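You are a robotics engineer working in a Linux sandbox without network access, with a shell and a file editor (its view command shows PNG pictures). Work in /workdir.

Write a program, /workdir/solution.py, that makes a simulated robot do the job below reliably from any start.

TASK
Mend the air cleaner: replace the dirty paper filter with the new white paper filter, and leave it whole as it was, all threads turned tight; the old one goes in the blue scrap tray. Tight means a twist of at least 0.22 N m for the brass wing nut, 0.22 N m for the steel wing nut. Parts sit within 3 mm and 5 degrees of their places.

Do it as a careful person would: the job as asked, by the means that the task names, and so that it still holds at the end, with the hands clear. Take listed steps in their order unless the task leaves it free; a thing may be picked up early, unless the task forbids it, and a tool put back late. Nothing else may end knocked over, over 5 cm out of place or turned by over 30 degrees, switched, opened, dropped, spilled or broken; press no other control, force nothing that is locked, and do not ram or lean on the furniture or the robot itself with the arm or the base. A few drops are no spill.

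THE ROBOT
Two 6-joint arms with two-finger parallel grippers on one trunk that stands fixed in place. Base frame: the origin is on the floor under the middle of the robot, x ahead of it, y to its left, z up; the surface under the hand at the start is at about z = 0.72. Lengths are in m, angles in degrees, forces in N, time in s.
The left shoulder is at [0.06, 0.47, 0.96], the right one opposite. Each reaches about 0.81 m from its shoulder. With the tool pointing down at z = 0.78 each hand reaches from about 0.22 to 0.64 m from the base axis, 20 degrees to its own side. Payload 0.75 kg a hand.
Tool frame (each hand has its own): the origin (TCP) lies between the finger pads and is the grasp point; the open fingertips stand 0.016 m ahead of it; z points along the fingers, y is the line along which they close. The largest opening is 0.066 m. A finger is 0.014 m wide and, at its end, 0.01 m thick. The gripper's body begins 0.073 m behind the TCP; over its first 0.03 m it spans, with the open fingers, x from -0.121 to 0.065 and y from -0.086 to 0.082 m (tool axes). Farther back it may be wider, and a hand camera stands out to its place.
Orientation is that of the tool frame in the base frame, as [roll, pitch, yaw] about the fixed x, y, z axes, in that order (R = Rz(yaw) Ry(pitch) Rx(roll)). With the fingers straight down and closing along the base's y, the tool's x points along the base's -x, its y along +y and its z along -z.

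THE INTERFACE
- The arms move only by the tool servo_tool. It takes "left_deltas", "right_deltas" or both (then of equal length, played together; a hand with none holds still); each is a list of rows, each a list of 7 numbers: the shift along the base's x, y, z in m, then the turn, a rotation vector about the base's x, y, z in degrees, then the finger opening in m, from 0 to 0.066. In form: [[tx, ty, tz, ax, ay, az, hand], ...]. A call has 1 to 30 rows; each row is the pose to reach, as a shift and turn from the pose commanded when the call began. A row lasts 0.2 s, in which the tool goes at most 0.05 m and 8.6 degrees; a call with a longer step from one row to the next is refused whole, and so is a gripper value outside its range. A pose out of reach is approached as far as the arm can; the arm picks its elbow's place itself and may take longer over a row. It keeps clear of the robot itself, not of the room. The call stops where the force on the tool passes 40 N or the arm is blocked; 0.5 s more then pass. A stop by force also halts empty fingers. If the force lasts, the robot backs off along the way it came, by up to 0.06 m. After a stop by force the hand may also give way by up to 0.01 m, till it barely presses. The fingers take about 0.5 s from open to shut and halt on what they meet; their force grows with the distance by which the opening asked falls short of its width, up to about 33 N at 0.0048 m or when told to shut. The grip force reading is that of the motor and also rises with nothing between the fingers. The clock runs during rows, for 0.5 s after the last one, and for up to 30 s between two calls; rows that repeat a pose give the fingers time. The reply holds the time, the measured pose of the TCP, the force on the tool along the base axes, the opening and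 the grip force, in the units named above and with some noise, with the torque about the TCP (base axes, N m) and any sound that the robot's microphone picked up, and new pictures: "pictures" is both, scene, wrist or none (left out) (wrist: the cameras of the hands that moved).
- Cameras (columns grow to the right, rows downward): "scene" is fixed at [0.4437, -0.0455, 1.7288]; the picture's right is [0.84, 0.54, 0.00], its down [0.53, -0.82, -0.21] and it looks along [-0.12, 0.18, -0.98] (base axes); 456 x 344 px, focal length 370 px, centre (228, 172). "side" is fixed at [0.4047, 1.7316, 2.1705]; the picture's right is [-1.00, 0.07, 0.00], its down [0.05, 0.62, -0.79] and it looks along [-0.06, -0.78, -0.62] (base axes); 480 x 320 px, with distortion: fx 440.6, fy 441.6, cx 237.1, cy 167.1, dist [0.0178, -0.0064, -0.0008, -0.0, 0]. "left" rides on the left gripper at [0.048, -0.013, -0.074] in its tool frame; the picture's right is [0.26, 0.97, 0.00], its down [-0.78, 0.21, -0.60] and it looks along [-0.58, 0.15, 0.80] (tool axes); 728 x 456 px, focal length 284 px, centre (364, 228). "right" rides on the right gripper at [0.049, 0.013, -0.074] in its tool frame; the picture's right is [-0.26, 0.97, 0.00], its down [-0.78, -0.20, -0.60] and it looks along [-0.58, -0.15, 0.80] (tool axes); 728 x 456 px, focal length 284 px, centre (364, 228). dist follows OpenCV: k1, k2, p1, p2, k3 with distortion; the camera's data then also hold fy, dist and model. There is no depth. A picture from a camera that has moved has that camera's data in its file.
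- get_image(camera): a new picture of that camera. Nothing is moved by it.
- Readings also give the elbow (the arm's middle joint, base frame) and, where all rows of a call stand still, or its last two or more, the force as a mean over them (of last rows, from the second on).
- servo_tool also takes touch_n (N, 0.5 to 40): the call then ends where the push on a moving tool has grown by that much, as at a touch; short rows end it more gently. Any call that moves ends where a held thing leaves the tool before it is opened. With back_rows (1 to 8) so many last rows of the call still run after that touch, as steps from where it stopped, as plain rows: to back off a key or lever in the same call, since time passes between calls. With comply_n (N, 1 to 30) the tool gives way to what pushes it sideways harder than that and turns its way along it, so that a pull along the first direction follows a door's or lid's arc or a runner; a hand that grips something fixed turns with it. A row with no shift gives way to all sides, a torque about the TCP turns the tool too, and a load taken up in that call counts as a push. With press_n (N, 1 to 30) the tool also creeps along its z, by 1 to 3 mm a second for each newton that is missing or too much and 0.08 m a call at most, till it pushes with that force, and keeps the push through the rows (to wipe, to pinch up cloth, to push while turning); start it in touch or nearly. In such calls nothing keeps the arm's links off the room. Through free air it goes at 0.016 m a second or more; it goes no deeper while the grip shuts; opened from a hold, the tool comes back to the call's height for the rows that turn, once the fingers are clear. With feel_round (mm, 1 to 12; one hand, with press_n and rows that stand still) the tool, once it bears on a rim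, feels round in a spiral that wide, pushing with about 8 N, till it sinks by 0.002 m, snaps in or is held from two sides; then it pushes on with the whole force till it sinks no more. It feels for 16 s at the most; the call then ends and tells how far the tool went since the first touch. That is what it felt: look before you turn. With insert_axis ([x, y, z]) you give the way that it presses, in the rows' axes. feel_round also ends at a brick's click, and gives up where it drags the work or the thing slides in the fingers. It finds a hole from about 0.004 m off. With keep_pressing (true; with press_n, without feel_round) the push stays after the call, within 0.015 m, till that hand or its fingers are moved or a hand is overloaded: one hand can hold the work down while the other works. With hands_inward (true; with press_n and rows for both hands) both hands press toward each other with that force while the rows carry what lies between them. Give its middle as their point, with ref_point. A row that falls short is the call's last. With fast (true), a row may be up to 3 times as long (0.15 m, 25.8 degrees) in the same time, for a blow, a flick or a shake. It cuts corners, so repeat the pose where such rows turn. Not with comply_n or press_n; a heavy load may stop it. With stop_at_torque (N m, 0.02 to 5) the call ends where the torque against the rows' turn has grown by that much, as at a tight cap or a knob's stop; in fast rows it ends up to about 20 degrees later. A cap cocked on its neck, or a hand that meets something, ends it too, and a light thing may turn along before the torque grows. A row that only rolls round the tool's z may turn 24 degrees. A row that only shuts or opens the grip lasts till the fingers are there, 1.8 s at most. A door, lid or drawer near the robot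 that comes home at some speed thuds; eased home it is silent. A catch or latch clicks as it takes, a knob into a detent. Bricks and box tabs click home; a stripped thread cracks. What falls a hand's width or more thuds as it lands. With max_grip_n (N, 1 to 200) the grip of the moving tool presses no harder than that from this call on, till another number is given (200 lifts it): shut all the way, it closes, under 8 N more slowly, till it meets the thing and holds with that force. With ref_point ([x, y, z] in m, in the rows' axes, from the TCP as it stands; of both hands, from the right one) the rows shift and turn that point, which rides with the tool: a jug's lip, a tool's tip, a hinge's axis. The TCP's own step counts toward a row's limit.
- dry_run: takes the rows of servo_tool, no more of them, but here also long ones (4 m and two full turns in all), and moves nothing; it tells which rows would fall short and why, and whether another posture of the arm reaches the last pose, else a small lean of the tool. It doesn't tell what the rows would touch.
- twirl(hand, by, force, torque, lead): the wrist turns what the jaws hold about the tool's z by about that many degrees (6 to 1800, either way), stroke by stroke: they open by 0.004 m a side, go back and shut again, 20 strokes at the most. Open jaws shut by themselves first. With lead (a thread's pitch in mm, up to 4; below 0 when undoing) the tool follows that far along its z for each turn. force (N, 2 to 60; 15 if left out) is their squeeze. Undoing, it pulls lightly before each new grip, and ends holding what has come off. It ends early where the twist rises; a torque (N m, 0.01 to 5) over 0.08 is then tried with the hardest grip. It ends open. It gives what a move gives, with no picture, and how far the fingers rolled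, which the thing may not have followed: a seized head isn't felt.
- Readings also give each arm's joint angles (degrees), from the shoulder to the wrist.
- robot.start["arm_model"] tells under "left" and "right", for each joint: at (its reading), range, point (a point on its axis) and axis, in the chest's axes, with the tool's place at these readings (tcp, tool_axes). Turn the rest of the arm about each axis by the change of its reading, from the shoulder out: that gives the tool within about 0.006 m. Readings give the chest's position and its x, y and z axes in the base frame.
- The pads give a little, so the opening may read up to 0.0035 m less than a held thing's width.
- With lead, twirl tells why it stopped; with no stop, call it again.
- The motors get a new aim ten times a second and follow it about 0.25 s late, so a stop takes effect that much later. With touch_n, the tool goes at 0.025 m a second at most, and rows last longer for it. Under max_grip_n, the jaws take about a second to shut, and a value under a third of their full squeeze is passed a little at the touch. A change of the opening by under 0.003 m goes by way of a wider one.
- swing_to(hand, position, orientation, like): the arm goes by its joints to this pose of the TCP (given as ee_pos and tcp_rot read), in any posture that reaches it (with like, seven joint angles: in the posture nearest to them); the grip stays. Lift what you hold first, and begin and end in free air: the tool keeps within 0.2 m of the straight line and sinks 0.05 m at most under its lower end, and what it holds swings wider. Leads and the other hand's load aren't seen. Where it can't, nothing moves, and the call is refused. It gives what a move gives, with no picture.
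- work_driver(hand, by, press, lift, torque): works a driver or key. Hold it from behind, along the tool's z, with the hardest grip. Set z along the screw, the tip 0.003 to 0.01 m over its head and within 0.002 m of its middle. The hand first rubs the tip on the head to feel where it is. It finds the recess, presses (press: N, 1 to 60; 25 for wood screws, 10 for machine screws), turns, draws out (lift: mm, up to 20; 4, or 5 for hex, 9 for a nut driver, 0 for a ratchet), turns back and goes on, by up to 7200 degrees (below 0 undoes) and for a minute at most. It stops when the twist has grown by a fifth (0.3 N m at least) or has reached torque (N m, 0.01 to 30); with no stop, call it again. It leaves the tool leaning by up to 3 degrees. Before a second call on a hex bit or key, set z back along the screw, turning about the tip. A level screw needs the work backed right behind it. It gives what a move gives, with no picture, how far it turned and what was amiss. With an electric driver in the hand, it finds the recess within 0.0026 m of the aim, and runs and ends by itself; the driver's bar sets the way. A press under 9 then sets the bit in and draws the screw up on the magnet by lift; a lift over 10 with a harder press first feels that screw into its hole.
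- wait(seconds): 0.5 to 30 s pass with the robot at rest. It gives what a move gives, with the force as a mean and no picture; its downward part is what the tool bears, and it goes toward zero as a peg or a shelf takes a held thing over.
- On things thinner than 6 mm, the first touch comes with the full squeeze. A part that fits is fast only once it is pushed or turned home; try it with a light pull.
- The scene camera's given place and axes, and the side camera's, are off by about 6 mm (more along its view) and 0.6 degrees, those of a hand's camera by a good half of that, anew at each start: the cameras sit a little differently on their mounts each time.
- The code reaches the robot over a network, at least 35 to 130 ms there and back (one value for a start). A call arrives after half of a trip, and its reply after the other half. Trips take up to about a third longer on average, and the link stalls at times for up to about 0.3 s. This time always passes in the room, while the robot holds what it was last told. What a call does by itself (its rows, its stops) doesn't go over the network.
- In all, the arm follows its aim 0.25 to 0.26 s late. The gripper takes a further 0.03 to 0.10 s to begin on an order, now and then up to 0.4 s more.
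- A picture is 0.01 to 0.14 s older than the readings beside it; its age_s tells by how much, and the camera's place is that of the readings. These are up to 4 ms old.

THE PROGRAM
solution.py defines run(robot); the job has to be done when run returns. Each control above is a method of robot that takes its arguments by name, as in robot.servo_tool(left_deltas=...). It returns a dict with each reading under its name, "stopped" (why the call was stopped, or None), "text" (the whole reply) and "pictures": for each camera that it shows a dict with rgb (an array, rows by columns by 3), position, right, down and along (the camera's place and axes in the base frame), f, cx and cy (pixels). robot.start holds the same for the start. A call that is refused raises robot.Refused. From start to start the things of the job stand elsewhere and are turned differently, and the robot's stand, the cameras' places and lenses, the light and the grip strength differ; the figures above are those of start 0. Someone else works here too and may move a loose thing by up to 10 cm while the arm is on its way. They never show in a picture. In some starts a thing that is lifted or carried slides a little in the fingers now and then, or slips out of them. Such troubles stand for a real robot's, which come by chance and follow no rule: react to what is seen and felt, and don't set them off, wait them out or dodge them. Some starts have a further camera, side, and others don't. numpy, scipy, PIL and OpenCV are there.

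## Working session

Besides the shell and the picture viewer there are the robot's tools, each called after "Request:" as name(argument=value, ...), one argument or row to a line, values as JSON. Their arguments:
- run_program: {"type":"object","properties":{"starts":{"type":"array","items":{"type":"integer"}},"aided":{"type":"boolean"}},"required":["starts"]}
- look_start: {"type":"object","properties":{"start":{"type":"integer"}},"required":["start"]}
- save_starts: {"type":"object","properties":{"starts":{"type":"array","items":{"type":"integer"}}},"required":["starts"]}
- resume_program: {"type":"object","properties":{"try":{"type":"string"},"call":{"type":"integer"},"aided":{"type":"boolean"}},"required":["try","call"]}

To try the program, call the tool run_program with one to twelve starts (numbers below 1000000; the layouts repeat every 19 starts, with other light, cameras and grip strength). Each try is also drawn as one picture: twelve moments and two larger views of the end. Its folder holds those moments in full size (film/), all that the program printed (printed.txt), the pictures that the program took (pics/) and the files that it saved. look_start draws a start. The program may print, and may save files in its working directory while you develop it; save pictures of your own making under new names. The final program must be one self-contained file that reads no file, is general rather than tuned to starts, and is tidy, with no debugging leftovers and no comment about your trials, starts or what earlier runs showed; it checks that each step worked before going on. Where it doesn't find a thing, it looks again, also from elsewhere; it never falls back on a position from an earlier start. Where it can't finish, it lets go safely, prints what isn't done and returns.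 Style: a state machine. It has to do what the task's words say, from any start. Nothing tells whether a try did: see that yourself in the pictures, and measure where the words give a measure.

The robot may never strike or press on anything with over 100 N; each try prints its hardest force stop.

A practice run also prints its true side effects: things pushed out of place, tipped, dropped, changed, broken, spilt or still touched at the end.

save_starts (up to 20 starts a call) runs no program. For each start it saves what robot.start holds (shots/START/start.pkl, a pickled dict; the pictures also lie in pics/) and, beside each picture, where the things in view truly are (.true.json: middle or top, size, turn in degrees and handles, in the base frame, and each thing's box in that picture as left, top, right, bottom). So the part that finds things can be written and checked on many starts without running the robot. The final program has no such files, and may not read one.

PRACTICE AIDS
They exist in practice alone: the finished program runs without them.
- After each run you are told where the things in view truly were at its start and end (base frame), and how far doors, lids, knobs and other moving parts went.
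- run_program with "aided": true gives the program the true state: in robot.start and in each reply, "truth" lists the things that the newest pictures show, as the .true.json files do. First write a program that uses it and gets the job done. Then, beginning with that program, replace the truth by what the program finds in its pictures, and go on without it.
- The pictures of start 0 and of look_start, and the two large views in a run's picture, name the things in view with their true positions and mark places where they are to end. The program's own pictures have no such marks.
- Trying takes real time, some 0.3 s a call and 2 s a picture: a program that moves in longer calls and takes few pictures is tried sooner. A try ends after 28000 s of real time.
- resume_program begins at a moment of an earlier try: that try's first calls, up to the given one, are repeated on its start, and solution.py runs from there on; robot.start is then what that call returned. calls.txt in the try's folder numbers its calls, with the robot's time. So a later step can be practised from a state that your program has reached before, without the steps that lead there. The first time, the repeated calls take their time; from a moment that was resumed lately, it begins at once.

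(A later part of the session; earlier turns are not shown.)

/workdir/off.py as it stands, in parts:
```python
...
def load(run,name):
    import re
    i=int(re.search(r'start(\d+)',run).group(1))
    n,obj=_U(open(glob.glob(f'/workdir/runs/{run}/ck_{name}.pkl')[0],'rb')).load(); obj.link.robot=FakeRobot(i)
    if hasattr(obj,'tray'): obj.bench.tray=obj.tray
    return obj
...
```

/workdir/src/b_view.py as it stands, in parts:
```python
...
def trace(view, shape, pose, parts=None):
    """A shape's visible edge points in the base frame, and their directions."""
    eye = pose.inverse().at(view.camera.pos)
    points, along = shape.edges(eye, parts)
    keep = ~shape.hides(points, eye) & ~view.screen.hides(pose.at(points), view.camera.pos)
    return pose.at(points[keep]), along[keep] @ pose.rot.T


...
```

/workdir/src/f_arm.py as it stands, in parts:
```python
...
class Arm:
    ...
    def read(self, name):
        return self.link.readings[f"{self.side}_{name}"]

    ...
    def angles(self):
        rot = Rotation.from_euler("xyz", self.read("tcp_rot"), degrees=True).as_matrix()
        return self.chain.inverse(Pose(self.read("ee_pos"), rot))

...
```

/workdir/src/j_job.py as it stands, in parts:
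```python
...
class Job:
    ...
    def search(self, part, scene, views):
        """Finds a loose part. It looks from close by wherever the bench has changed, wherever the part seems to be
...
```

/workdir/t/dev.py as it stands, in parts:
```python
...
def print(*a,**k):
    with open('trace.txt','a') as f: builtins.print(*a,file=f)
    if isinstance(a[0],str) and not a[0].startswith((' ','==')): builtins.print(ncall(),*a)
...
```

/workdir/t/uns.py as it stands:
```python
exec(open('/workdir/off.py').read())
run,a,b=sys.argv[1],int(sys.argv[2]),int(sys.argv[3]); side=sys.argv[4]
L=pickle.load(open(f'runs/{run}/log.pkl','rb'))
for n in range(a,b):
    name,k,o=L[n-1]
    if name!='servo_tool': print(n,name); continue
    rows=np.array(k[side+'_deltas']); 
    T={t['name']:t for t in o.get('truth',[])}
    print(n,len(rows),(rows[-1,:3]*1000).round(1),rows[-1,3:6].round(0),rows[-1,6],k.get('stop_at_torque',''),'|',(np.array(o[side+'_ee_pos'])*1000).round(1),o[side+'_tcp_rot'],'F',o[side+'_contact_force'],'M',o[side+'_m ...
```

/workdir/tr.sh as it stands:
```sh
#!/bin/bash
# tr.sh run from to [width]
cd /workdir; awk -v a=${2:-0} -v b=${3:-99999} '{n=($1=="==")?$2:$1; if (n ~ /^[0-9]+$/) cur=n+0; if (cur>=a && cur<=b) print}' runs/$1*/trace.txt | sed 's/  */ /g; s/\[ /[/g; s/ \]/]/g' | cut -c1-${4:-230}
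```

```bash
cd /workdir; python3 t/uns.py 047_start166 716 778 right | sed 's/  */ /g; s/\[ /[/g; s/\[[^]]*\] M/M/' | cut -c1-200 | awk 'NR<28 || NR>35'
```

```text
716 2 [1. 1. 0.1] [0. -0. -0.] 0.0 | [457.2 -48.8 926.4] [177.3, 1.3, -133.4] F M [-0.26, 0.14, 0.03] w 0.0136 J [53.6 29.5 95.7 -0.7] 
717 4 [-1.1 -1.2 -38.2] [-3. 3. -0.] 0.0 | [457.3 -48.8 913.8] [177.2, 0.4, -133.4] F M [-0.19, 0.18, -0.01] w 0.0136 J [54.7 29.8 95.2 -0.7] 
718 2 [1. 1.5 23.4] [3. -2. -0.] 0.0 | [457.1 -48.9 913.9] [177.1, 1.0, -133.5] F M [-0.31, 0.23, -0.04] w 0.0136 J [53.4 32.3 93.4 -0.7] 
719 2 [-0.5 -0.8 -28. ] [-2. 2. -0.] 0.0 | [457.3 -49. 913.8] [176.9, 1.0, -133.5] F M [-0.4, 0.15, 0.0] w 0.0136 J [53.4 32.4 93.2 -0.8] 
720 1 [-0.3 1.7 21.2] [1. -1. -0.] 0.0 | [457. -49. 914.] [176.8, 0.9, -133.5] F M [-0.16, 0.08, 0.03] w 0.0136 J [53.5 32.2 93.5 -0.8] 
721 11 [0. 0. 0.] [-0. 7. -91.] 0.0 0.1 | [457.5 -50.2 913.4] [179.4, -3.0, 136.5] F M [0.18, -0.21, 0.1] w 0.0136 J [53.6 31.9 93.9 89.2] 
722 13 [0.1 -0.4 -0.7] [0. -14. 179.] 0.0 | [457.5 -50.4 909.9] [-179.7, 3.1, -44.1] F M [-0.36, 0.13, -0.01] w 0.0136 J [53.9 32.2 93.6 -90.2] 
723 21 [0. 0. 0.] [-0. 14. -180.] 0.0 0.1 | [456. -49.1 909.6] [179.6, -3.2, 136.4] F M [0.36, -0.27, 0.05] w 0.0136 J [53.7 32.6 93.3 89.4] 
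724 13 [-0.4 0.1 1.1] [0. -14. 179.] 0.0 | [456.3 -49.3 910.9] [-179.5, 3.0, -44.0] F M [0.26, -0.05, 0.04] w 0.0136 J [53.7 32.4 93.4 -90.1] 
725 20 [0. 0. 0.] [-0. 14. -179.] 0.0 0.1 | [456.8 -49.8 910.6] [179.5, -3.1, 136.3] F M [0.27, -0.28, 0.04] w 0.0136 J [53.6 32.6 93.4 89.4] 
726 13 [-0. -0.2 0.4] [0. -14. 179.] 0.0 | [457.1 -49.6 912.8] [-179.4, 3.1, -44.0] F M [0.3, -0.22, 0.09] w 0.0136 J [53.6 32.1 93.7 -90.2] 
727 21 [0. 0. 0.] [-0. 14. -179.] 0.0 0.1 | [456.6 -49.3 912.4] [179.5, -3.1, 136.3] F M [0.28, -0.23, 0.05] w 0.0136 J [53.6 32.1 93.7 89.4] 
728 13 [-0.1 0. -0.7] [0. -14. 179.] 0.0 | [456.9 -49.5 909.3] [-179.6, 3.1, -44.1] F M [-0.15, 0.3, 0.09] w 0.0136 J [53.8 32.5 93.3 -90.1] 
729 21 [0. 0. 0.] [-0. 14. -179.] 0.0 0.1 | [457.2 -49.7 908.9] [179.5, -3.0, 136.4] F M [-0.29, 0.12, 0.07] w 0.0135 J [53.7 32.6 93.2 89.3] 
730 13 [0.1 -0.1 0.9] [0. -14. 179.] 0.0 | [457.1 -50. 913. ] [-179.4, 3.0, -44.0] F M [-0.14, 0.03, 0.06] w 0.0135 J [53.6 32.1 93.7 -90.2] 
731 21 [0. 0. 0.] [-0. 14. -179.] 0.0 0.1 | [456.3 -49.4 912.7] [179.4, -3.1, 136.3] F M [0.14, -0.15, 0.05] w 0.0135 J [53.5 32.3 93.6 89.5] 
732 13 [-0.2 0. -1.2] [0. -14. 179.] 0.0 | [456.5 -49.4 912.2] [-179.4, 3.2, -44.0] F M [0.22, -0.23, 0.07] w 0.0135 J [53.5 32.5 93.4 -90.2] 
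733 21 [0. 0. 0.] [-0. 14. -179.] 0.0 0.1 | [457. -50.2 911.8] [179.1, -3.2, 136.3] F M [0.21, -0.31, 0.02] w 0.0134 J [53. 33.6 92.5 89.3] 
734 13 [0.1 -0.2 -0.9] [0. -14. 179.] 0.0 | [457. -50.3 914.5] [-178.9, 3.2, -44.2] F M [0.13, -0.2, -0.02] w 0.0126 J [52.6 33.9 92.4 -90.1] 
735 21 [0. 0. 0.] [-0. 14. -180.] 0.0 0.1 | [456.7 -50.1 917.6] [178.7, -3.0, 136.4] F M [0.15, -0.23, 0.07] w 0.0031 J [52.5 33.4 92.9 89.3] 
736 13 [-0. -0.1 -1.5] [0. -14. 179.] 0.0 | [458.1 -50.3 917.5] [-178.5, 3.0, -44.1] F M [0.05, -0.07, 0.01] w 0.0028 J [52.4 33.6 92.5 -90.3] 
737 2 [0. 0. 0.] [0. 0. 0.] 0.046 | [458.4 -50. 919.1] [-178.4, 2.9, -44.1] F M [0.08, -0.06, 0.04] w 0.0464 J [52.5 33.1 92.8 -90.3] 
738 2 [-0.6 -0.6 -13.9] [-1. 1. -0.] 0.046 | [457.8 -49.9 909. ] [-179.3, 3.0, -44.1] F M [-0.06, 0.14, 0.02] w 0.0464 J [53.5 33.1 92.8 -90.2] 
739 2 [0.9 1. 25. ] [2. -2. 0.] 0.046 | [457.3 -50.4 912.3] [-179.0, 3.0, -44.1] F M [-0.24, 0.15, -0.03] w 0.0464 J [52.8 33.8 92.4 -90.2] 
740 2 [0.1 0.1 4. ] [0. -0. -0.] 0.046 | [457.6 -50.3 915.6] [-178.8, 3.0, -44.1] F M [-0.19, 0.14, 0.01] w 0.0464 J [52.7 33.3 92.7 -90.3] 
741 2 [0. 0. 0.] [0. 0. 0.] 0.0 | [456.9 -50.6 917.8] [-178.7, 3.1, -44.0] F M [0.36, -0.14, 0.0] w 0.0027 J [52.3 33.7 92.7 -90.3] 
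742 2 [0. 0. 0.] [0. 0. 0.] 0.046 | [458.8 -49.8 924.9] [-178.1, 3.0, -44.0] F M [0.15, -0.25, 0.01] w 0.0459 J [52.3 32.4 93.4 -90.3] 
751 2 [1.5 1.5 0.2] [0. -0. -0.] 0.046 | [458.3 -49.2 920.6] [-178.1, 3.2, -44.0] F M [0.12, -0.24, 0.0] w 0.0459 J [52.2 33.4 92.5 -90.3] 
752 2 [-4.5 -4.6 -27.2] [-3. 3. 0.] 0.046 | [455.6 -52. 912.1] [-179.7, 3.3, -44.1] F M [0.17, -0.12, 0.01] w 0.0459 J [52.7 33.9 93.1 -90.3] 
753 2 [0. 0. 0.] [0. 0. 0.] 0.0 | [456. -51.1 908.6] [-179.4, 3.3, -44.1] F M [-0.15, 0.02, 0.0] w 0.014 J [52.7 34.6 92.1 -90.3] 
754 21 [0. 0. 0.] [-6. 9. -180.] 0.0 0.1 | [456.1 -49.3 907.5] [179.6, -3.4, 136.5] F M [-0.09, 0.17, 0.11] w 0.014 J [53.6 33.1 92.9 89.2] 
755 13 [1.1 1.2 0.9] [6. -9. 180.] 0.0 | [457.8 -50.7 910.3] [180.0, 3.2, -44.1] F M [-0.06, 0.14, 0.04] w 0.014 J [54.4 31.1 94.5 -90.3] 
756 20 [0. 0. 0.] [-6. 9. -180.] 0.0 0.1 | [456.1 -49.1 910. ] [179.7, -3.4, 136.4] F M [-0.2, 0.1, 0.08] w 0.014 J [54. 31.9 93.8 89.4] 
757 13 [0.8 0.9 -0.5] [6. -9. 180.] 0.0 | [456.5 -49.8 905.9] [179.8, 3.4, -44.1] F M [-0.16, 0.17, 0.0] w 0.014 J [54.7 31.4 94.1 -90.2] 
758 20 [0. 0. 0.] [-6. 9. -180.] 0.0 0.1 | [457. -50.2 905.5] [-179.5, -3.5, 136.3] F M [0.43, -0.35, 0.05] w 0.014 J [55.4 30.2 95. 89.3] 
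759 13 [0.8 0.3 1.5] [6. -9. 180.] 0.0 | [457.4 -50.4 911.5] [179.6, 3.3, -44.0] F M [-0.16, -0.03, -0.04] w 0.0136 J [55.5 28.8 96.1 -90.2] 
760 20 [0. 0. 0.] [-6. 9. -180.] 0.0 0.1 | [456.9 -49.3 910.7] [-179.6, -3.4, 136.5] F M [-0.23, 0.19, 0.06] w 0.0136 J [55.6 28.6 96.2 89.3] 
761 13 [0.5 0.5 -1.2] [6. -9. 180.] 0.0 | [456.6 -51.1 898.4] [178.6, 3.2, -44.1] F M [0.25, -0.16, -0.02] w 0.0384 J [56.2 29.9 95.3 -90.2] 
762 2 [0. 0. 0.] [0. 0. 0.] 0.046 | [456.6 -51. 898.7] [178.7, 3.2, -44.1] F M [0.16, -0.18, -0.01] w 0.0454 J [56.2 29.9 95.3 -90.2] 
763 2 [0.7 0.7 17.3] [1. -1. 0.] 0.046 | [457. -50.2 905.4] [179.0, 3.2, -44.1] F M [-0.2, 0.11, 0.05] w 0.0454 J [56.1 28.7 96.2 -90.2] 
764 2 [-1.6 -1.7 -33.1] [-2. 2. 0.] 0.046 | [455.9 -51.4 895.3] [178.3, 3.2, -44.2] F M [-0.16, 0.2, 0.02] w 0.0454 J [56.4 30.2 95.2 -90.2] 
765 2 [1.7 1.7 35.6] [3. -2. -0.] 0.046 | [456. -51.4 903.8] [179.1, 3.2, -44.1] F M [0.18, -0.27, -0.03] w 0.0454 J [55.1 31. 94.9 -90.2] 
766 2 [2.7 2.8 -23.2] [-1. 1. -0.] 0.046 | [459.5 -47.7 904.5] [-179.4, 3.2, -44.1] F M [-0.26, 0.18, 0.03] w 0.0454 J [55.1 30.9 93.5 -90.2] 
767 2 [-1.9 -1.9 -1.2] [-1. 1. 0.] 0.046 | [458.5 -48.6 904.9] [179.7, 3.2, -44.1] F M [0.24, -0.22, 0.05] w 0.0454 J [55.9 29.2 95.2 -90.2] 
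768 2 [-3.8 -3.9 -9. ] [-2. 2. 0.] 0.046 | [455.8 -51.2 898.8] [178.4, 3.2, -44.2] F M [0.14, -0.08, 0.05] w 0.0454 J [56.2 29.9 95.5 -90.2] 
769 2 [1.4 1.4 28.2] [2. -2. -0.] 0.046 | [454.8 -52.3 902.1] [178.4, 3.2, -44.1] F M [-0.23, 0.19, 0.0] w 0.0454 J [55.5 30.5 95.6 -90.2] 
770 2 [2.3 2.4 -20.5] [-0. 0. -0.] 0.046 | [458. -48.5 902.5] [179.7, 3.2, -44.1] F M [-0.2, 0.16, 0.04] w 0.0454 J [55.8 30. 94.6 -90.2] 
771 2 [-1. -3.1 -2.7] [-1. 0. 0.] 0.046 | [457.6 -49.9 901.4] [179.3, 2.9, -44.1] F M [0.28, -0.15, 0.03] w 0.0454 J [55.8 30.1 94.8 -90.2] 
772 2 [-0.1 -0.1 0. ] [-0. 0. 0.] 0.046 | [457. -50.7 901.3] [179.1, 2.9, -44.1] F M [0.29, -0.15, 0.04] w 0.0454 J [55.8 30.2 95. -90.2] 
773 2 [0. 0. 0.] [0. 0. 0.] 0.0 | [457. -50.7 901.3] [179.0, 2.9, -44.1] F M [-0.02, 0.04, 0.01] w 0.038 J [55.8 30.1 95.1 -90.2] 
774 2 [0. 0. 0.] [0. 0. 0.] 0.046 | [456.3 -51.1 900.8] [178.7, 2.9, -44.1] F M [0.21, -0.19, -0.02] w 0.0461 J [55.9 30.1 95.3 -90.2] 
775 2 [1.2 1.2 25.4] [2. -2. -0.] 0.046 | [456.4 -51.2 903.6] [178.9, 2.8, -44.1] F M [0.07, -0.17, 0.0] w 0.0461 J [55.7 29.9 95.5 -90.2] 
776 2 [0. 0. 0.] [0. 0. 0.] 0.0 | [457.8 -52.2 905.6] [179.2, 2.8, -44.1] F M [0.33, -0.28, -0.01] w 0.0137 J [55.3 30.2 95.3 -90.3] 
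777 21 [0. 0. 0.] [-2. 11. -180.] 0.0 0.1 | [453.6 -50.6 906.7] [178.3, -3.2, -167.9] F M [0.3, -0.24, -0.2] w 0.0129 J [56.3 28.1 97.3 34. ] stopped in row 16 (right hand): the torque grew by the amo
```

```bash
cd /workdir; ./tr.sh 047_start147 399 446 250 | grep -v "^ T\|slide" | cut -c1-250; for r in runs/04[037]_start*; do python3 - $r <<'E'
import sys,re,pickle,numpy as np
T=open(sys.argv[1]+'/trace.txt').read(); L=pickle.load(open(sys.argv[1]+'/log.pkl','rb'))
out=[]
for m in re.finditer(r'== (\d+) (TIGHTEN|UNSCREW) (\w+).*?\n(.*?)(?=== )',T,re.S):
    pl=re.findall(r'plan (\w+) lean (\S+)',T[:m.start()])[-1]; s=pl[0]
    ns=[int(x) for x in re.findall(r'(\d+) turn',m[4])]
    if len(ns)<4: continue
    z=np.array([L[n-1][2][s+'_ee_pos'][2] for n in ns])*1000; z=z-np.polyval(np.polyfit(range(len(z)),z,1),range(len(z)))
    M=np.mean([np.hypot(*L[n-1][2][s+'_moment'][:2]) for n in ns]); el=np.mean([L[n-1][2][s+'_joint angles'][3] for n in ns])
    hold=re.findall(r'hold .*? ax \[(.*?)\]',T[:m.start()])
    out.append(f"{m[2][0]}{m[3][0]} l{pl[1]} el{el:.0f} z{z.std():.1f} M{M:.1f}"+(f" ax[{' '.join(hold[-1].split())}]" if m[2][0]=='T' else ''))
print(sys.argv[1][5:9]+sys.argv[1][14:],int(re.search(r'start(\d+)',sys.argv[1])[1])%19,' | '.join(out))
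E
done
```

```text
 399 inspect ok site [452.3 -60.1 718.8] y-92.5 sag [-1.4 1.9 0.] new f[0.8 0.4 65.] 0.84 0.87 0.87 n0.9
 399 bears new filter True [0.6 0.1 -0.5] 0.91 n0.9
== 399 CHOOSE new filter sim 682 real 1171
 plan right lean -8 take 22 [0.568 -0.1806 0.724] leave 46 None
== 399 PICK_UP brass wing nut sim 682 real 1171
 404 bench (array([567.7, -179.9, 719.9]), 6) 0.94 T brass [567 -180] z0 t0 y-174.0 | base [0.457, -0.049] y-90.0
 406 bench (array([567.6, -181.5, 721.7]), 7) 0.91 T brass [567 -180] z0 t0 y-174.0 | base [0.457, -0.049] y-90.0
 408 bench (array([567.9, -181.9, 721.6]), 6) 0.93 T brass [567 -180] z0 t0 y-174.0 | base [0.457, -0.049] y-90.0
 410 trim 2 rounds left [6.1 0.1 0.4]
 416 trim 5 rounds left [0.4 0.4 0.]
 417 grip (0, 200.0) w 0.015 f 31.2
 420 hold [0.8 0.1 18.9] ax [-7.1 -0.6] w 0.015 H1.0/1 T brass [566 -180] z27 t1 y-178.0 | base [0.457, -0.049] y-90.0
== 420 PUT_ON brass wing nut sim 711 real 1211
 422 inspect ok site [456.8 -49.4 721.3] y-87.9 sag [-2.5 0.6 0.] new f[0.4 0.8 64.4] HELD [14.1 -5.8 201.3] tilt [-0.9 -0.3] hold [0.9 0.1 18.7] H0.96/1 0.94 0.99 0.99 n0.89
 425 inspect ok site [457.5 -49.6 721.4] y-87.9 sag [-2.5 0.7 0.] new f[0.4 0.7 64.5] HELD [-0.1 -0.9 186.1] tilt [-0.1 0.] hold [1. 0.1 18.5] H0.95/1 0.94 0.99 0.99 n0.89
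 435 trim 10 rounds left [2.3 0.2 1.]
 436 dip F [-14.0, -14.2, -2.5] h 171.8 at [0.3 -0.3 171.8]
== 446 TIGHTEN brass wing nut sim 744 real 1271
040_79 3 Us l0 el91 z0.7 M0.2 | Ub l0 el94 z0.4 M0.2 | Tb l0 el95 z0.3 M0.3 ax[-0.1 0.6] | Ts l0 el92 z0.2 M0.3 ax[0.2 -0.3]
040_83 7 Us l0 el67 z0.3 M0.2 | Ub l0 el70 z0.5 M0.2 | Tb l0 el70 z0.3 M0.2 ax[0.8 1.1] | Ts l0 el68 z0.4 M0.2 ax[-1.1 0.8]
040_84 8 Us l0 el91 z0.5 M0.2 | Ub l0 el94 z0.3 M0.2 | Tb l0 el94 z0.4 M0.2 ax[0.9 0.8] | Ts l0 el90 z0.2 M0.2 ax[0.7 0.1]
040_87 11 Us l0 el66 z0.5 M0.2 | Ub l0 el69 z0.5 M0.3 | Tb l0 el71 z0.5 M0.3 ax[-0.7 0.4] | Ts l0 el65 z0.5 M0.2 ax[0.1 0.9]
040_89 13 Us l0 el50 z1.1 M0.2 | Ub l0 el56 z0.7 M0.3 | Tb l0 el56 z0.5 M0.3 ax[0.1 -0.4] | Ts l0 el52 z0.6 M0.3 ax[-0.8 -0.9]
040_90 14 Us l0 el40 z1.5 M0.2 | Ub l-2 el48 z1.2 M0.3 | Tb l-2 el45 z1.6 M0.2 ax[-1.7 -0.7] | Ts l-2 el40 z1.5 M0.3 ax[-1.8 0.1]
040_92 16 Us l0 el69 z0.5 M0.2 | Ub l0 el72 z0.6 M0.2 | Tb l0 el71 z0.3 M0.2 ax[0.4 0.4] | Ts l0 el68 z0.8 M0.2 ax[1. 1.1]
040_94 18 Us l0 el50 z1.0 M0.2 | Ub l0 el55 z0.4 M0.2 | Tb l0 el56 z0.9 M0.2 ax[-0.8 -0.] | Ts l0 el49 z1.1 M0.2 ax[-0.1 -0.4]
043_139 6 Us l0 el53 z0.9 M0.2 | Ub l0 el56 z0.7 M0.3 | Tb l0 el57 z0.7 M0.2 ax[0.3 -1.] | Ts l0 el50 z0.8 M0.2 ax[0.7 -1.1]
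043_142 9 Us l0 el82 z0.3 M0.2 | Ub l0 el85 z0.2 M0.2 | Tb l0 el86 z0.6 M0.2 ax[-0.8 1.1] | Ts l0 el82 z0.8 M0.2 ax[-0.5 0.5]
043_146 13 Us l0 el52 z0.6 M0.2 | Ub l0 el56 z0.8 M0.2 | Tb l0 el57 z0.2 M0.2 ax[-0.5 0.2] | Ts l0 el54 z0.2 M0.3 ax[-1.7 -0.8]
043_147 14 Us l0 el39 z1.5 M0.2 | Us l0 el38 z2.0 M0.2 | Ub l0 el42 z2.0 M0.2 | Tb l-2 el45 z1.4 M0.3 ax[-2.2 -1.4]
043_150 17 Us l-4 el39 z2.1 M0.2 | Ub l-2 el41 z1.7 M0.3 | Tb l-4 el45 z2.7 M0.3 ax[-2.9 -0.4] | Ts l-6 el39 z1.4 M0.3 ax[-5.1 -0.1]
043_39 1 Us l0 el106 z0.3 M0.2 | Ub l0 el109 z0.7 M0.2 | Tb l0 el110 z0.3 M0.2 ax[-0.5 0.4] | Ts l0 el106 z0.3 M0.2 ax[0.8 0.9]
043_72 15 Us l0 el54 z0.6 M0.2 | Ub l0 el58 z0.6 M0.2 | Tb l0 el59 z0.5 M0.2 ax[0.2 0.7] | Ts l0 el55 z0.9 M0.2 ax[-0.3 0.6]
043_87 11 Us l0 el66 z0.5 M0.2 | Ub l0 el69 z0.4 M0.2 | Tb l0 el69 z0.7 M0.2 ax[-0.2 0.4] | Ts l0 el67 z0.7 M0.3 ax[-1.2 0.7]
047_147 14 Us l0 el40 z1.7 M0.3 | Ub l-2 el45 z1.3 M0.3 | Tb l-8 el56 z2.4 M0.9 ax[-7.1 -0.6] | Ts l0 el42 z2.2 M0.3 ax[0. -0.5]
047_152 0 Us l0 el55 z1.0 M0.3 | Ub l0 el58 z1.2 M0.3 | Tb l0 el60 z0.8 M0.2 ax[-0.7 0.6] | Ts l0 el55 z0.8 M0.2 ax[-0.6 0.9]
047_153 1 Us l0 el106 z0.2 M0.2 | Ub l0 el110 z0.4 M0.2 | Tb l0 el110 z0.3 M0.3 ax[0.1 0.1] | Ts l0 el106 z0.3 M0.2 ax[-0.1 0.4]
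047_157 5 Us l0 el92 z0.3 M0.2 | Ub l0 el96 z0.4 M0.1 | Tb l0 el97 z0.4 M0.2 ax[-0.6 0.6] | Ts l0 el92 z0.1 M0.2 ax[0.6 0.6]
047_160 8 Us l0 el91 z0.7 M0.2 | Ub l0 el94 z0.4 M0.2 | Tb l0 el95 z0.5 M0.3 ax[-0.5 0.5] | Ts l0 el87 z0.9 M0.2 ax[0.8 -0.1]
047_165 13 Us l0 el51 z1.0 M0.3 | Ub l0 el55 z0.9 M0.2 | Tb l0 el55 z1.7 M0.3 ax[-0.6 -1.1] | Ts l-2 el57 z0.6 M0.3 ax[-2.3 0.1]
047_166 14 Us l0 el39 z2.5 M0.3 | Ub l-2 el47 z0.8 M0.3 | Tb l-2 el47 z1.7 M0.3 ax[-2.5 -0.6] | Ts l0 el32 z2.8 M0.3 ax[-0.3 -0.2]
047_53 15 Us l0 el54 z0.6 M0.3 | Ub l0 el58 z1.0 M0.3 | Tb l0 el56 z1.0 M0.3 ax[0.7 0.9] | Ts l0 el56 z0.9 M0.3 ax[-1.2 1.4]
047_58 1 Us l0 el106 z0.3 M0.2 | Ub l0 el110 z0.2 M0.2 | Tb l0 el109 z0.4 M0.2 ax[0.5 1.3] | Ts l0 el106 z0.2 M0.2 ax[-0.1 0.1]
047_71 14 Us l0 el40 z1.6 M0.2 | Ub l-2 el47 z0.9 M0.3 | Tb l-2 el46 z1.6 M0.3 ax[-1.1 -0.7]
```

```bash
cd /workdir; python3 t/uns.py 047_start147 520 585 right | sed 's/  */ /g; s/\[ /[/g; s/\] M \[[^]]*\]/]/' | cut -c1-170 | awk 'NR<5 || (NR>13&&NR<17) || NR>24'; python3 - <<'E'
exec(open('/workdir/off.py').read())
for ck in ('446_TIGHTEN','582_RECOVER'):
    j=load('047_start147',ck); h=j.hand; print(h.command.round(1),h.angles.round(1),h.lag.round(2),h.chain.hand)
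E
```

```text
520 2 [0. 0. 0.] [0. 1. -3.] 0.0 | [454.9 -43.4 874.7] [173.7, 8.9, -155.0] F [3.4, 1.8, -0.4] w 0.0073 J [44.1 58.1 67.3 19.9] 
521 8 [0. 0. 0.] [4. 13. -69.] 0.0 0.1 | [455.6 -53.6 875.8] [174.1, -1.2, 135.0] F [-18.9, -25.8, 0.2] w 0.004 J [46.2 53.4 74.4 90.8] 
522 13 [1.5 -1.7 -1.5] [-9. -32. 177.] 0.0 | [451.1 -45.4 878.1] [-172.2, 8.4, -44.7] F [-7.8, -8.1, 7.0] w 0.0096 J [45.2 55.4 71.8 -92.6] 
523 2 [0. 0. 0.] [0. 0. 0.] 0.046 | [454.9 -42.5 878.7] [-170.9, 8.3, -44.7] F [-6.4, -6.6, -0.1] w 0.0458 J [45.2 55.4 70.5 -92.5] 
533 2 [-0.3 -0.3 -0. ] [-0. 0. 0.] 0.046 | [449.2 -48. 874.1] [-173.5, 8.4, -44.9] F [-3.5, -4.2, 1.1] w 0.0458 J [45.7 55.2 72.8 -92.3] 
534 2 [0. 0. 0.] [0. 0. 0.] 0.0 | [448.6 -47.6 873.9] [-173.7, 8.7, -45.3] F [-5.1, -3.6, 4.2] w 0.0136 J [45.8 55. 73.1 -92. ] 
535 21 [0. 0. 0.] [2. 26. -178.] 0.0 0.1 | [450.1 -45.9 873.7] [176.6, 9.5, -127.8] F [1.7, 2.6, 1.1] w 0.0073 J [44.1 58.3 68.7 -8.1] stopped in row 12 (right hand): the
544 2 [0. 0. 0.] [0. 1. -3.] 0.0 | [448.4 -46.8 873.6] [175.3, 6.7, -156.4] F [-14.6, -12.4, -5.7] w 0.0076 J [44.6 57.1 70.4 22.5] 
545 8 [0. 0. 0.] [1. 10. -67.] 0.0 0.1 | [448.9 -47.3 874.8] [176.5, -0.5, 136.8] F [-12.9, -13.9, -3.6] w 0.0076 J [48.7 48.8 79. 90.3] 
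546 13 [1.1 2.6 -1.5] [-2. -26. 178.] 0.0 | [450.9 -43.6 877.8] [-173.8, 9.4, -43.7] F [-9.7, -8.3, 1.9] w 0.0085 J [47.3 51.6 75.5 -93.6] 
547 2 [0. 0. 0.] [0. 0. 0.] 0.046 | [451.1 -43.3 877.9] [-173.8, 9.5, -43.9] F [-9.7, -10.2, 0.8] w 0.0456 J [47.3 51.5 75.4 -93.5] 
548 2 [-1.5 -1.5 -12.7] [-1. 1. 0.] 0.046 | [451.2 -43.4 869.5] [-174.3, 9.5, -44.0] F [0.2, 0.0, 3.8] w 0.0456 J [48.2 51.4 75.2 -93.5] 
549 2 [-6.4 -6. 19.1] [-1. 1. 0.] 0.046 | [443.1 -51.4 870.2] [-177.7, 9.5, -44.4] F [-5.7, -6.2, -4.0] w 0.0456 J [48.2 51.1 78.7 -93. ] 
550 2 [-2.4 -2.4 -1.1] [-1. 1. 0.] 0.046 | [441.6 -52.8 870.4] [-178.3, 9.5, -44.4] F [6.2, 6.5, -1.0] w 0.0456 J [48.2 51.1 79.4 -93. ] 
551 2 [-1.6 -1.6 -0.2] [-0. 0. 0.] 0.046 | [440.2 -53.9 870.2] [-178.8, 9.6, -44.4] F [6.0, 6.9, -2.3] w 0.0457 J [48.2 51.1 79.9 -93. ] 
552 2 [-1.1 -1.1 0.2] [-0. 0. 0.] 0.046 | [439.6 -54.2 870.6] [-179.0, 9.6, -44.4] F [8.3, 8.7, -3.7] w 0.0465 J [48.1 51.2 80.1 -93. ] 
553 2 [-0.7 -0.7 -0.3] [-0. 0. 0.] 0.046 | [439.6 -54.3 870.7] [-179.0, 9.6, -44.4] F [11.8, 12.1, -2.8] w 0.0466 J [48.1 51.2 80.1 -93. ] 
554 2 [0. 0. 0.1] [0. -0. -0.] 0.046 | [439.5 -54.4 870.8] [-179.1, 9.6, -44.4] F [1.2, 1.9, -6.2] w 0.0471 J [48.1 51.2 80.1 -93. ] 
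555 2 [-0.5 -0.5 -0.6] [-0. 0. 0.] 0.046 | [439.5 -54.5 871. ] [-179.0, 9.6, -44.4] F [21.2, 20.4, 0.6] w 0.0472 J [48. 51.2 80.1 -93. ] 
556 2 [0.5 0.5 1. ] [0. -0. -0.] 0.046 | [439.3 -54.8 871.1] [-179.0, 9.6, -44.4] F [3.3, 4.2, -5.9] w 0.0469 J [48. 51.3 80.1 -93. ] 
557 2 [0.3 0.3 0.9] [0. -0. -0.] 0.046 | [438.7 -55.5 873.9] [-179.4, 9.7, -44.4] F [8.1, 7.4, -1.1] w 0.0458 J [48. 50.8 81. -93. ] 
558 2 [0. 0. 0.] [0. 0. 0.] 0.0 | [440.5 -53.3 877.6] [-178.5, 9.5, -44.0] F [6.9, 6.4, 0.4] w 0.0053 J [47.8 50.4 80.7 -93.2] 
559 2 [0. 0. 0.] [0. 0. 0.] 0.046 | [439.3 -55.1 875.4] [-179.1, 9.5, -44.3] F [9.8, 9.5, 0.1] w 0.0454 J [47.8 50.8 80.9 -92.9] 
560 2 [-5.5 -5.3 -0. ] [-2. 2. 0.] 0.046 | [433.3 -60.4 873.9] [178.7, 9.6, -44.4] F [9.6, 9.9, -0.2] w 0.0454 J [47.8 51.1 82.7 -92.9] 
561 2 [-1.2 -1.2 -0.7] [-0. 0. 0.] 0.046 | [431.7 -61.7 873.4] [178.1, 9.7, -44.4] F [10.1, 10.4, 0.6] w 0.0459 J [47.8 51.3 83.2 -92.9] 
562 2 [-1.3 -1.2 0.4] [-0. 0. 0.] 0.046 | [431.3 -62. 873.5] [177.9, 9.7, -44.5] F [10.7, 10.0, -1.6] w 0.0462 J [47.8 51.3 83.4 -92.9] 
563 2 [-0.6 -0.6 -0.4] [-0. 0. 0.] 0.046 | [431.4 -62.8 873.7] [177.8, 9.6, -44.4] F [8.6, 8.8, -1.9] w 0.0467 J [47.7 51.3 83.5 -92.9] 
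564 2 [-0.3 -0.3 0.1] [-0. 0. 0.] 0.046 | [431.4 -62.9 873.8] [177.8, 9.6, -44.4] F [12.9, 13.6, -2.4] w 0.0467 J [47.7 51.3 83.5 -92.9] 
565 2 [-10.2 10.7 2.1] [3. 3. -1.] 0.046 | [419.2 -56.1 872.4] [176.7, 13.4, -45.7] F [12.8, 11.6, -0.8] w 0.0456 J [47.7 52.2 83.7 -92.4] 
566 2 [-3. 3.6 6.4] [1. 1. -0.] 0.046 | [415.5 -53.8 874.7] [176.4, 15.0, -46.0] F [-1.0, -2.0, -5.6] w 0.0458 J [47.7 52.1 84.2 -92.5] 
567 2 [-4.6 3.1 1.7] [1. 1. -0.] 0.046 | [410.7 -49.4 876.8] [176.1, 16.7, -46.2] F [9.9, 8.0, -2.2] w 0.0457 J [47.7 52. 84.5 -92.5] 
568 2 [-5.1 3. 1. ] [1. 2. -0.] 0.046 | [405.4 -46.2 878.8] [175.5, 18.3, -46.9] F [5.6, 5.7, -2.2] w 0.0457 J [47.6 52. 85. -92. ] 
569 2 [-4.5 3.3 3.4] [1. 1. -0.] 0.046 | [401.5 -42.5 881. ] [175.4, 20.0, -47.2] F [10.9, 11.1, -2.3] w 0.0457 J [47.6 52. 85.1 -92. ] 
570 2 [0. 0. 0.] [0. 0. 0.] 0.0 | [400.4 -43.3 880.8] [175.2, 20.0, -47.2] F [7.8, 5.6, -2.8] w 0.0 J [47.4 52.5 85. -92.1] 
571 2 [0. 0. 0.] [0. 0. 0.] 0.046 | [400.2 -43.4 881.3] [175.2, 20.1, -47.2] F [6.3, 5.6, -2.6] w 0.0459 J [47.3 52.5 85.1 -92.1] 
572 2 [-2.9 -2.9 -26.3] [-2. 2. 0.] 0.046 | [399.4 -44.5 873.7] [174.2, 20.0, -47.5] F [-11.1, -11.1, -0.5] w 0.0459 J [48.1 52.5 85.2 -92.1] 
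573 2 [-3. -2.7 18.8] [0. 0. 1.] 0.046 | [394.4 -48.3 875.8] [172.4, 20.2, -47.6] F [-4.0, -3.1, -4.4] w 0.0459 J [48.1 52.3 87.2 -92. ] 
574 2 [-0.3 -0.3 0.1] [-0. 0. 0.] 0.046 | [394.7 -47.9 876.3] [172.5, 20.2, -47.5] F [3.2, 3.6, -2.8] w 0.0459 J [48.1 52.2 87.3 -92. ] 
575 2 [-0.3 -0.3 -0.9] [-0. 0. 0.] 0.046 | [394.8 -47.8 876.6] [172.5, 20.2, -47.5] F [3.4, 3.1, -3.4] w 0.0459 J [48.1 52.2 87.3 -92. ] 
576 2 [-0.3 -0.3 -0.5] [-0. 0. 0.] 0.046 | [393.9 -48.5 877.2] [172.2, 20.2, -47.5] F [-4.9, -4.6, -3.6] w 0.0459 J [48.1 52.2 87.6 -92. ] 
577 2 [-0.7 -0.7 0.2] [-0. 0. 0.] 0.046 | [393.7 -48.8 879.9] [172.0, 20.2, -47.6] F [-7.0, -6.5, -4.2] w 0.0459 J [48.1 51.7 88.2 -91.7] 
578 2 [-1.5 -1.4 0.2] [-0. 0. 0.] 0.046 | [393.7 -48.9 879.9] [172.0, 20.2, -47.6] F [5.3, 4.7, -0.7] w 0.0459 J [48.1 51.7 88.2 -91.7] 
579 2 [0. 0. -0.] [0. -0. -0.] 0.046 | [393.6 -48.9 880. ] [172.0, 20.2, -47.6] F [6.3, 6.3, -0.1] w 0.0459 J [48. 51.7 88.2 -91.7] 
580 2 [0. 0. -0.] [0. -0. -0.] 0.046 | [393.5 -49. 880. ] [172.0, 20.2, -47.6] F [6.2, 5.6, -0.4] w 0.0459 J [48. 51.7 88.3 -91.7] 
581 2 [0.1 0.1 -0. ] [0. -0. -0.] 0.046 | [393.5 -49. 880. ] [172.0, 20.2, -47.6] F [5.3, 5.5, -1.0] w 0.0459 J [48. 51.7 88.3 -91.7] 
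582 2 [0. 0. 0.] [0. 0. 0.] 0.0 | [393.6 -49.3 879.9] [171.9, 20.1, -47.6] F [10.6, 9.5, 0.6] w 0.0001 J [48. 51.8 88.3 -91.7] 
583 1 [5.4 9.9 15.3] [4. 2. 1.] 0.0 | [398.1 -38.8 905.6] [174.5, 24.0, -45.7] F [-15.0, -12.9, -0.7] w 0.0001 J [48.3 47. 91. -93. ] 
584 2 [0. 0. 0.] [0. 0. 0.] 0.046 | [398.8 -38.6 905.7] [174.5, 24.5, -45.8] F [-4.5, -3.2, 0.8] w 0.0461 J [48.5 46.7 91.1 -93.1] 
[45.7 55.5 43.3  2.5 71.6 -0.9] [45.7 56.9 43.9  2.5 71.5 -0.8] [[-0.15 -2.44 -0.88 -0.19 -0.1  -0.24]
 [ 0.13 -0.41 -0.34  0.06  0.2  -0.02]] 0.19970766134527737
[ 45.3  56.6  44.4  16.2  86.  -89.8] [ 44.2  59.2  40.6  20.2  88.3 -91.7] [[-0.15 -2.44 -0.88 -0.19 -0.1  -0.24]
 [ 0.13 -0.41 -0.34  0.06  0.2  -0.02]] 0.19970766134527737
```

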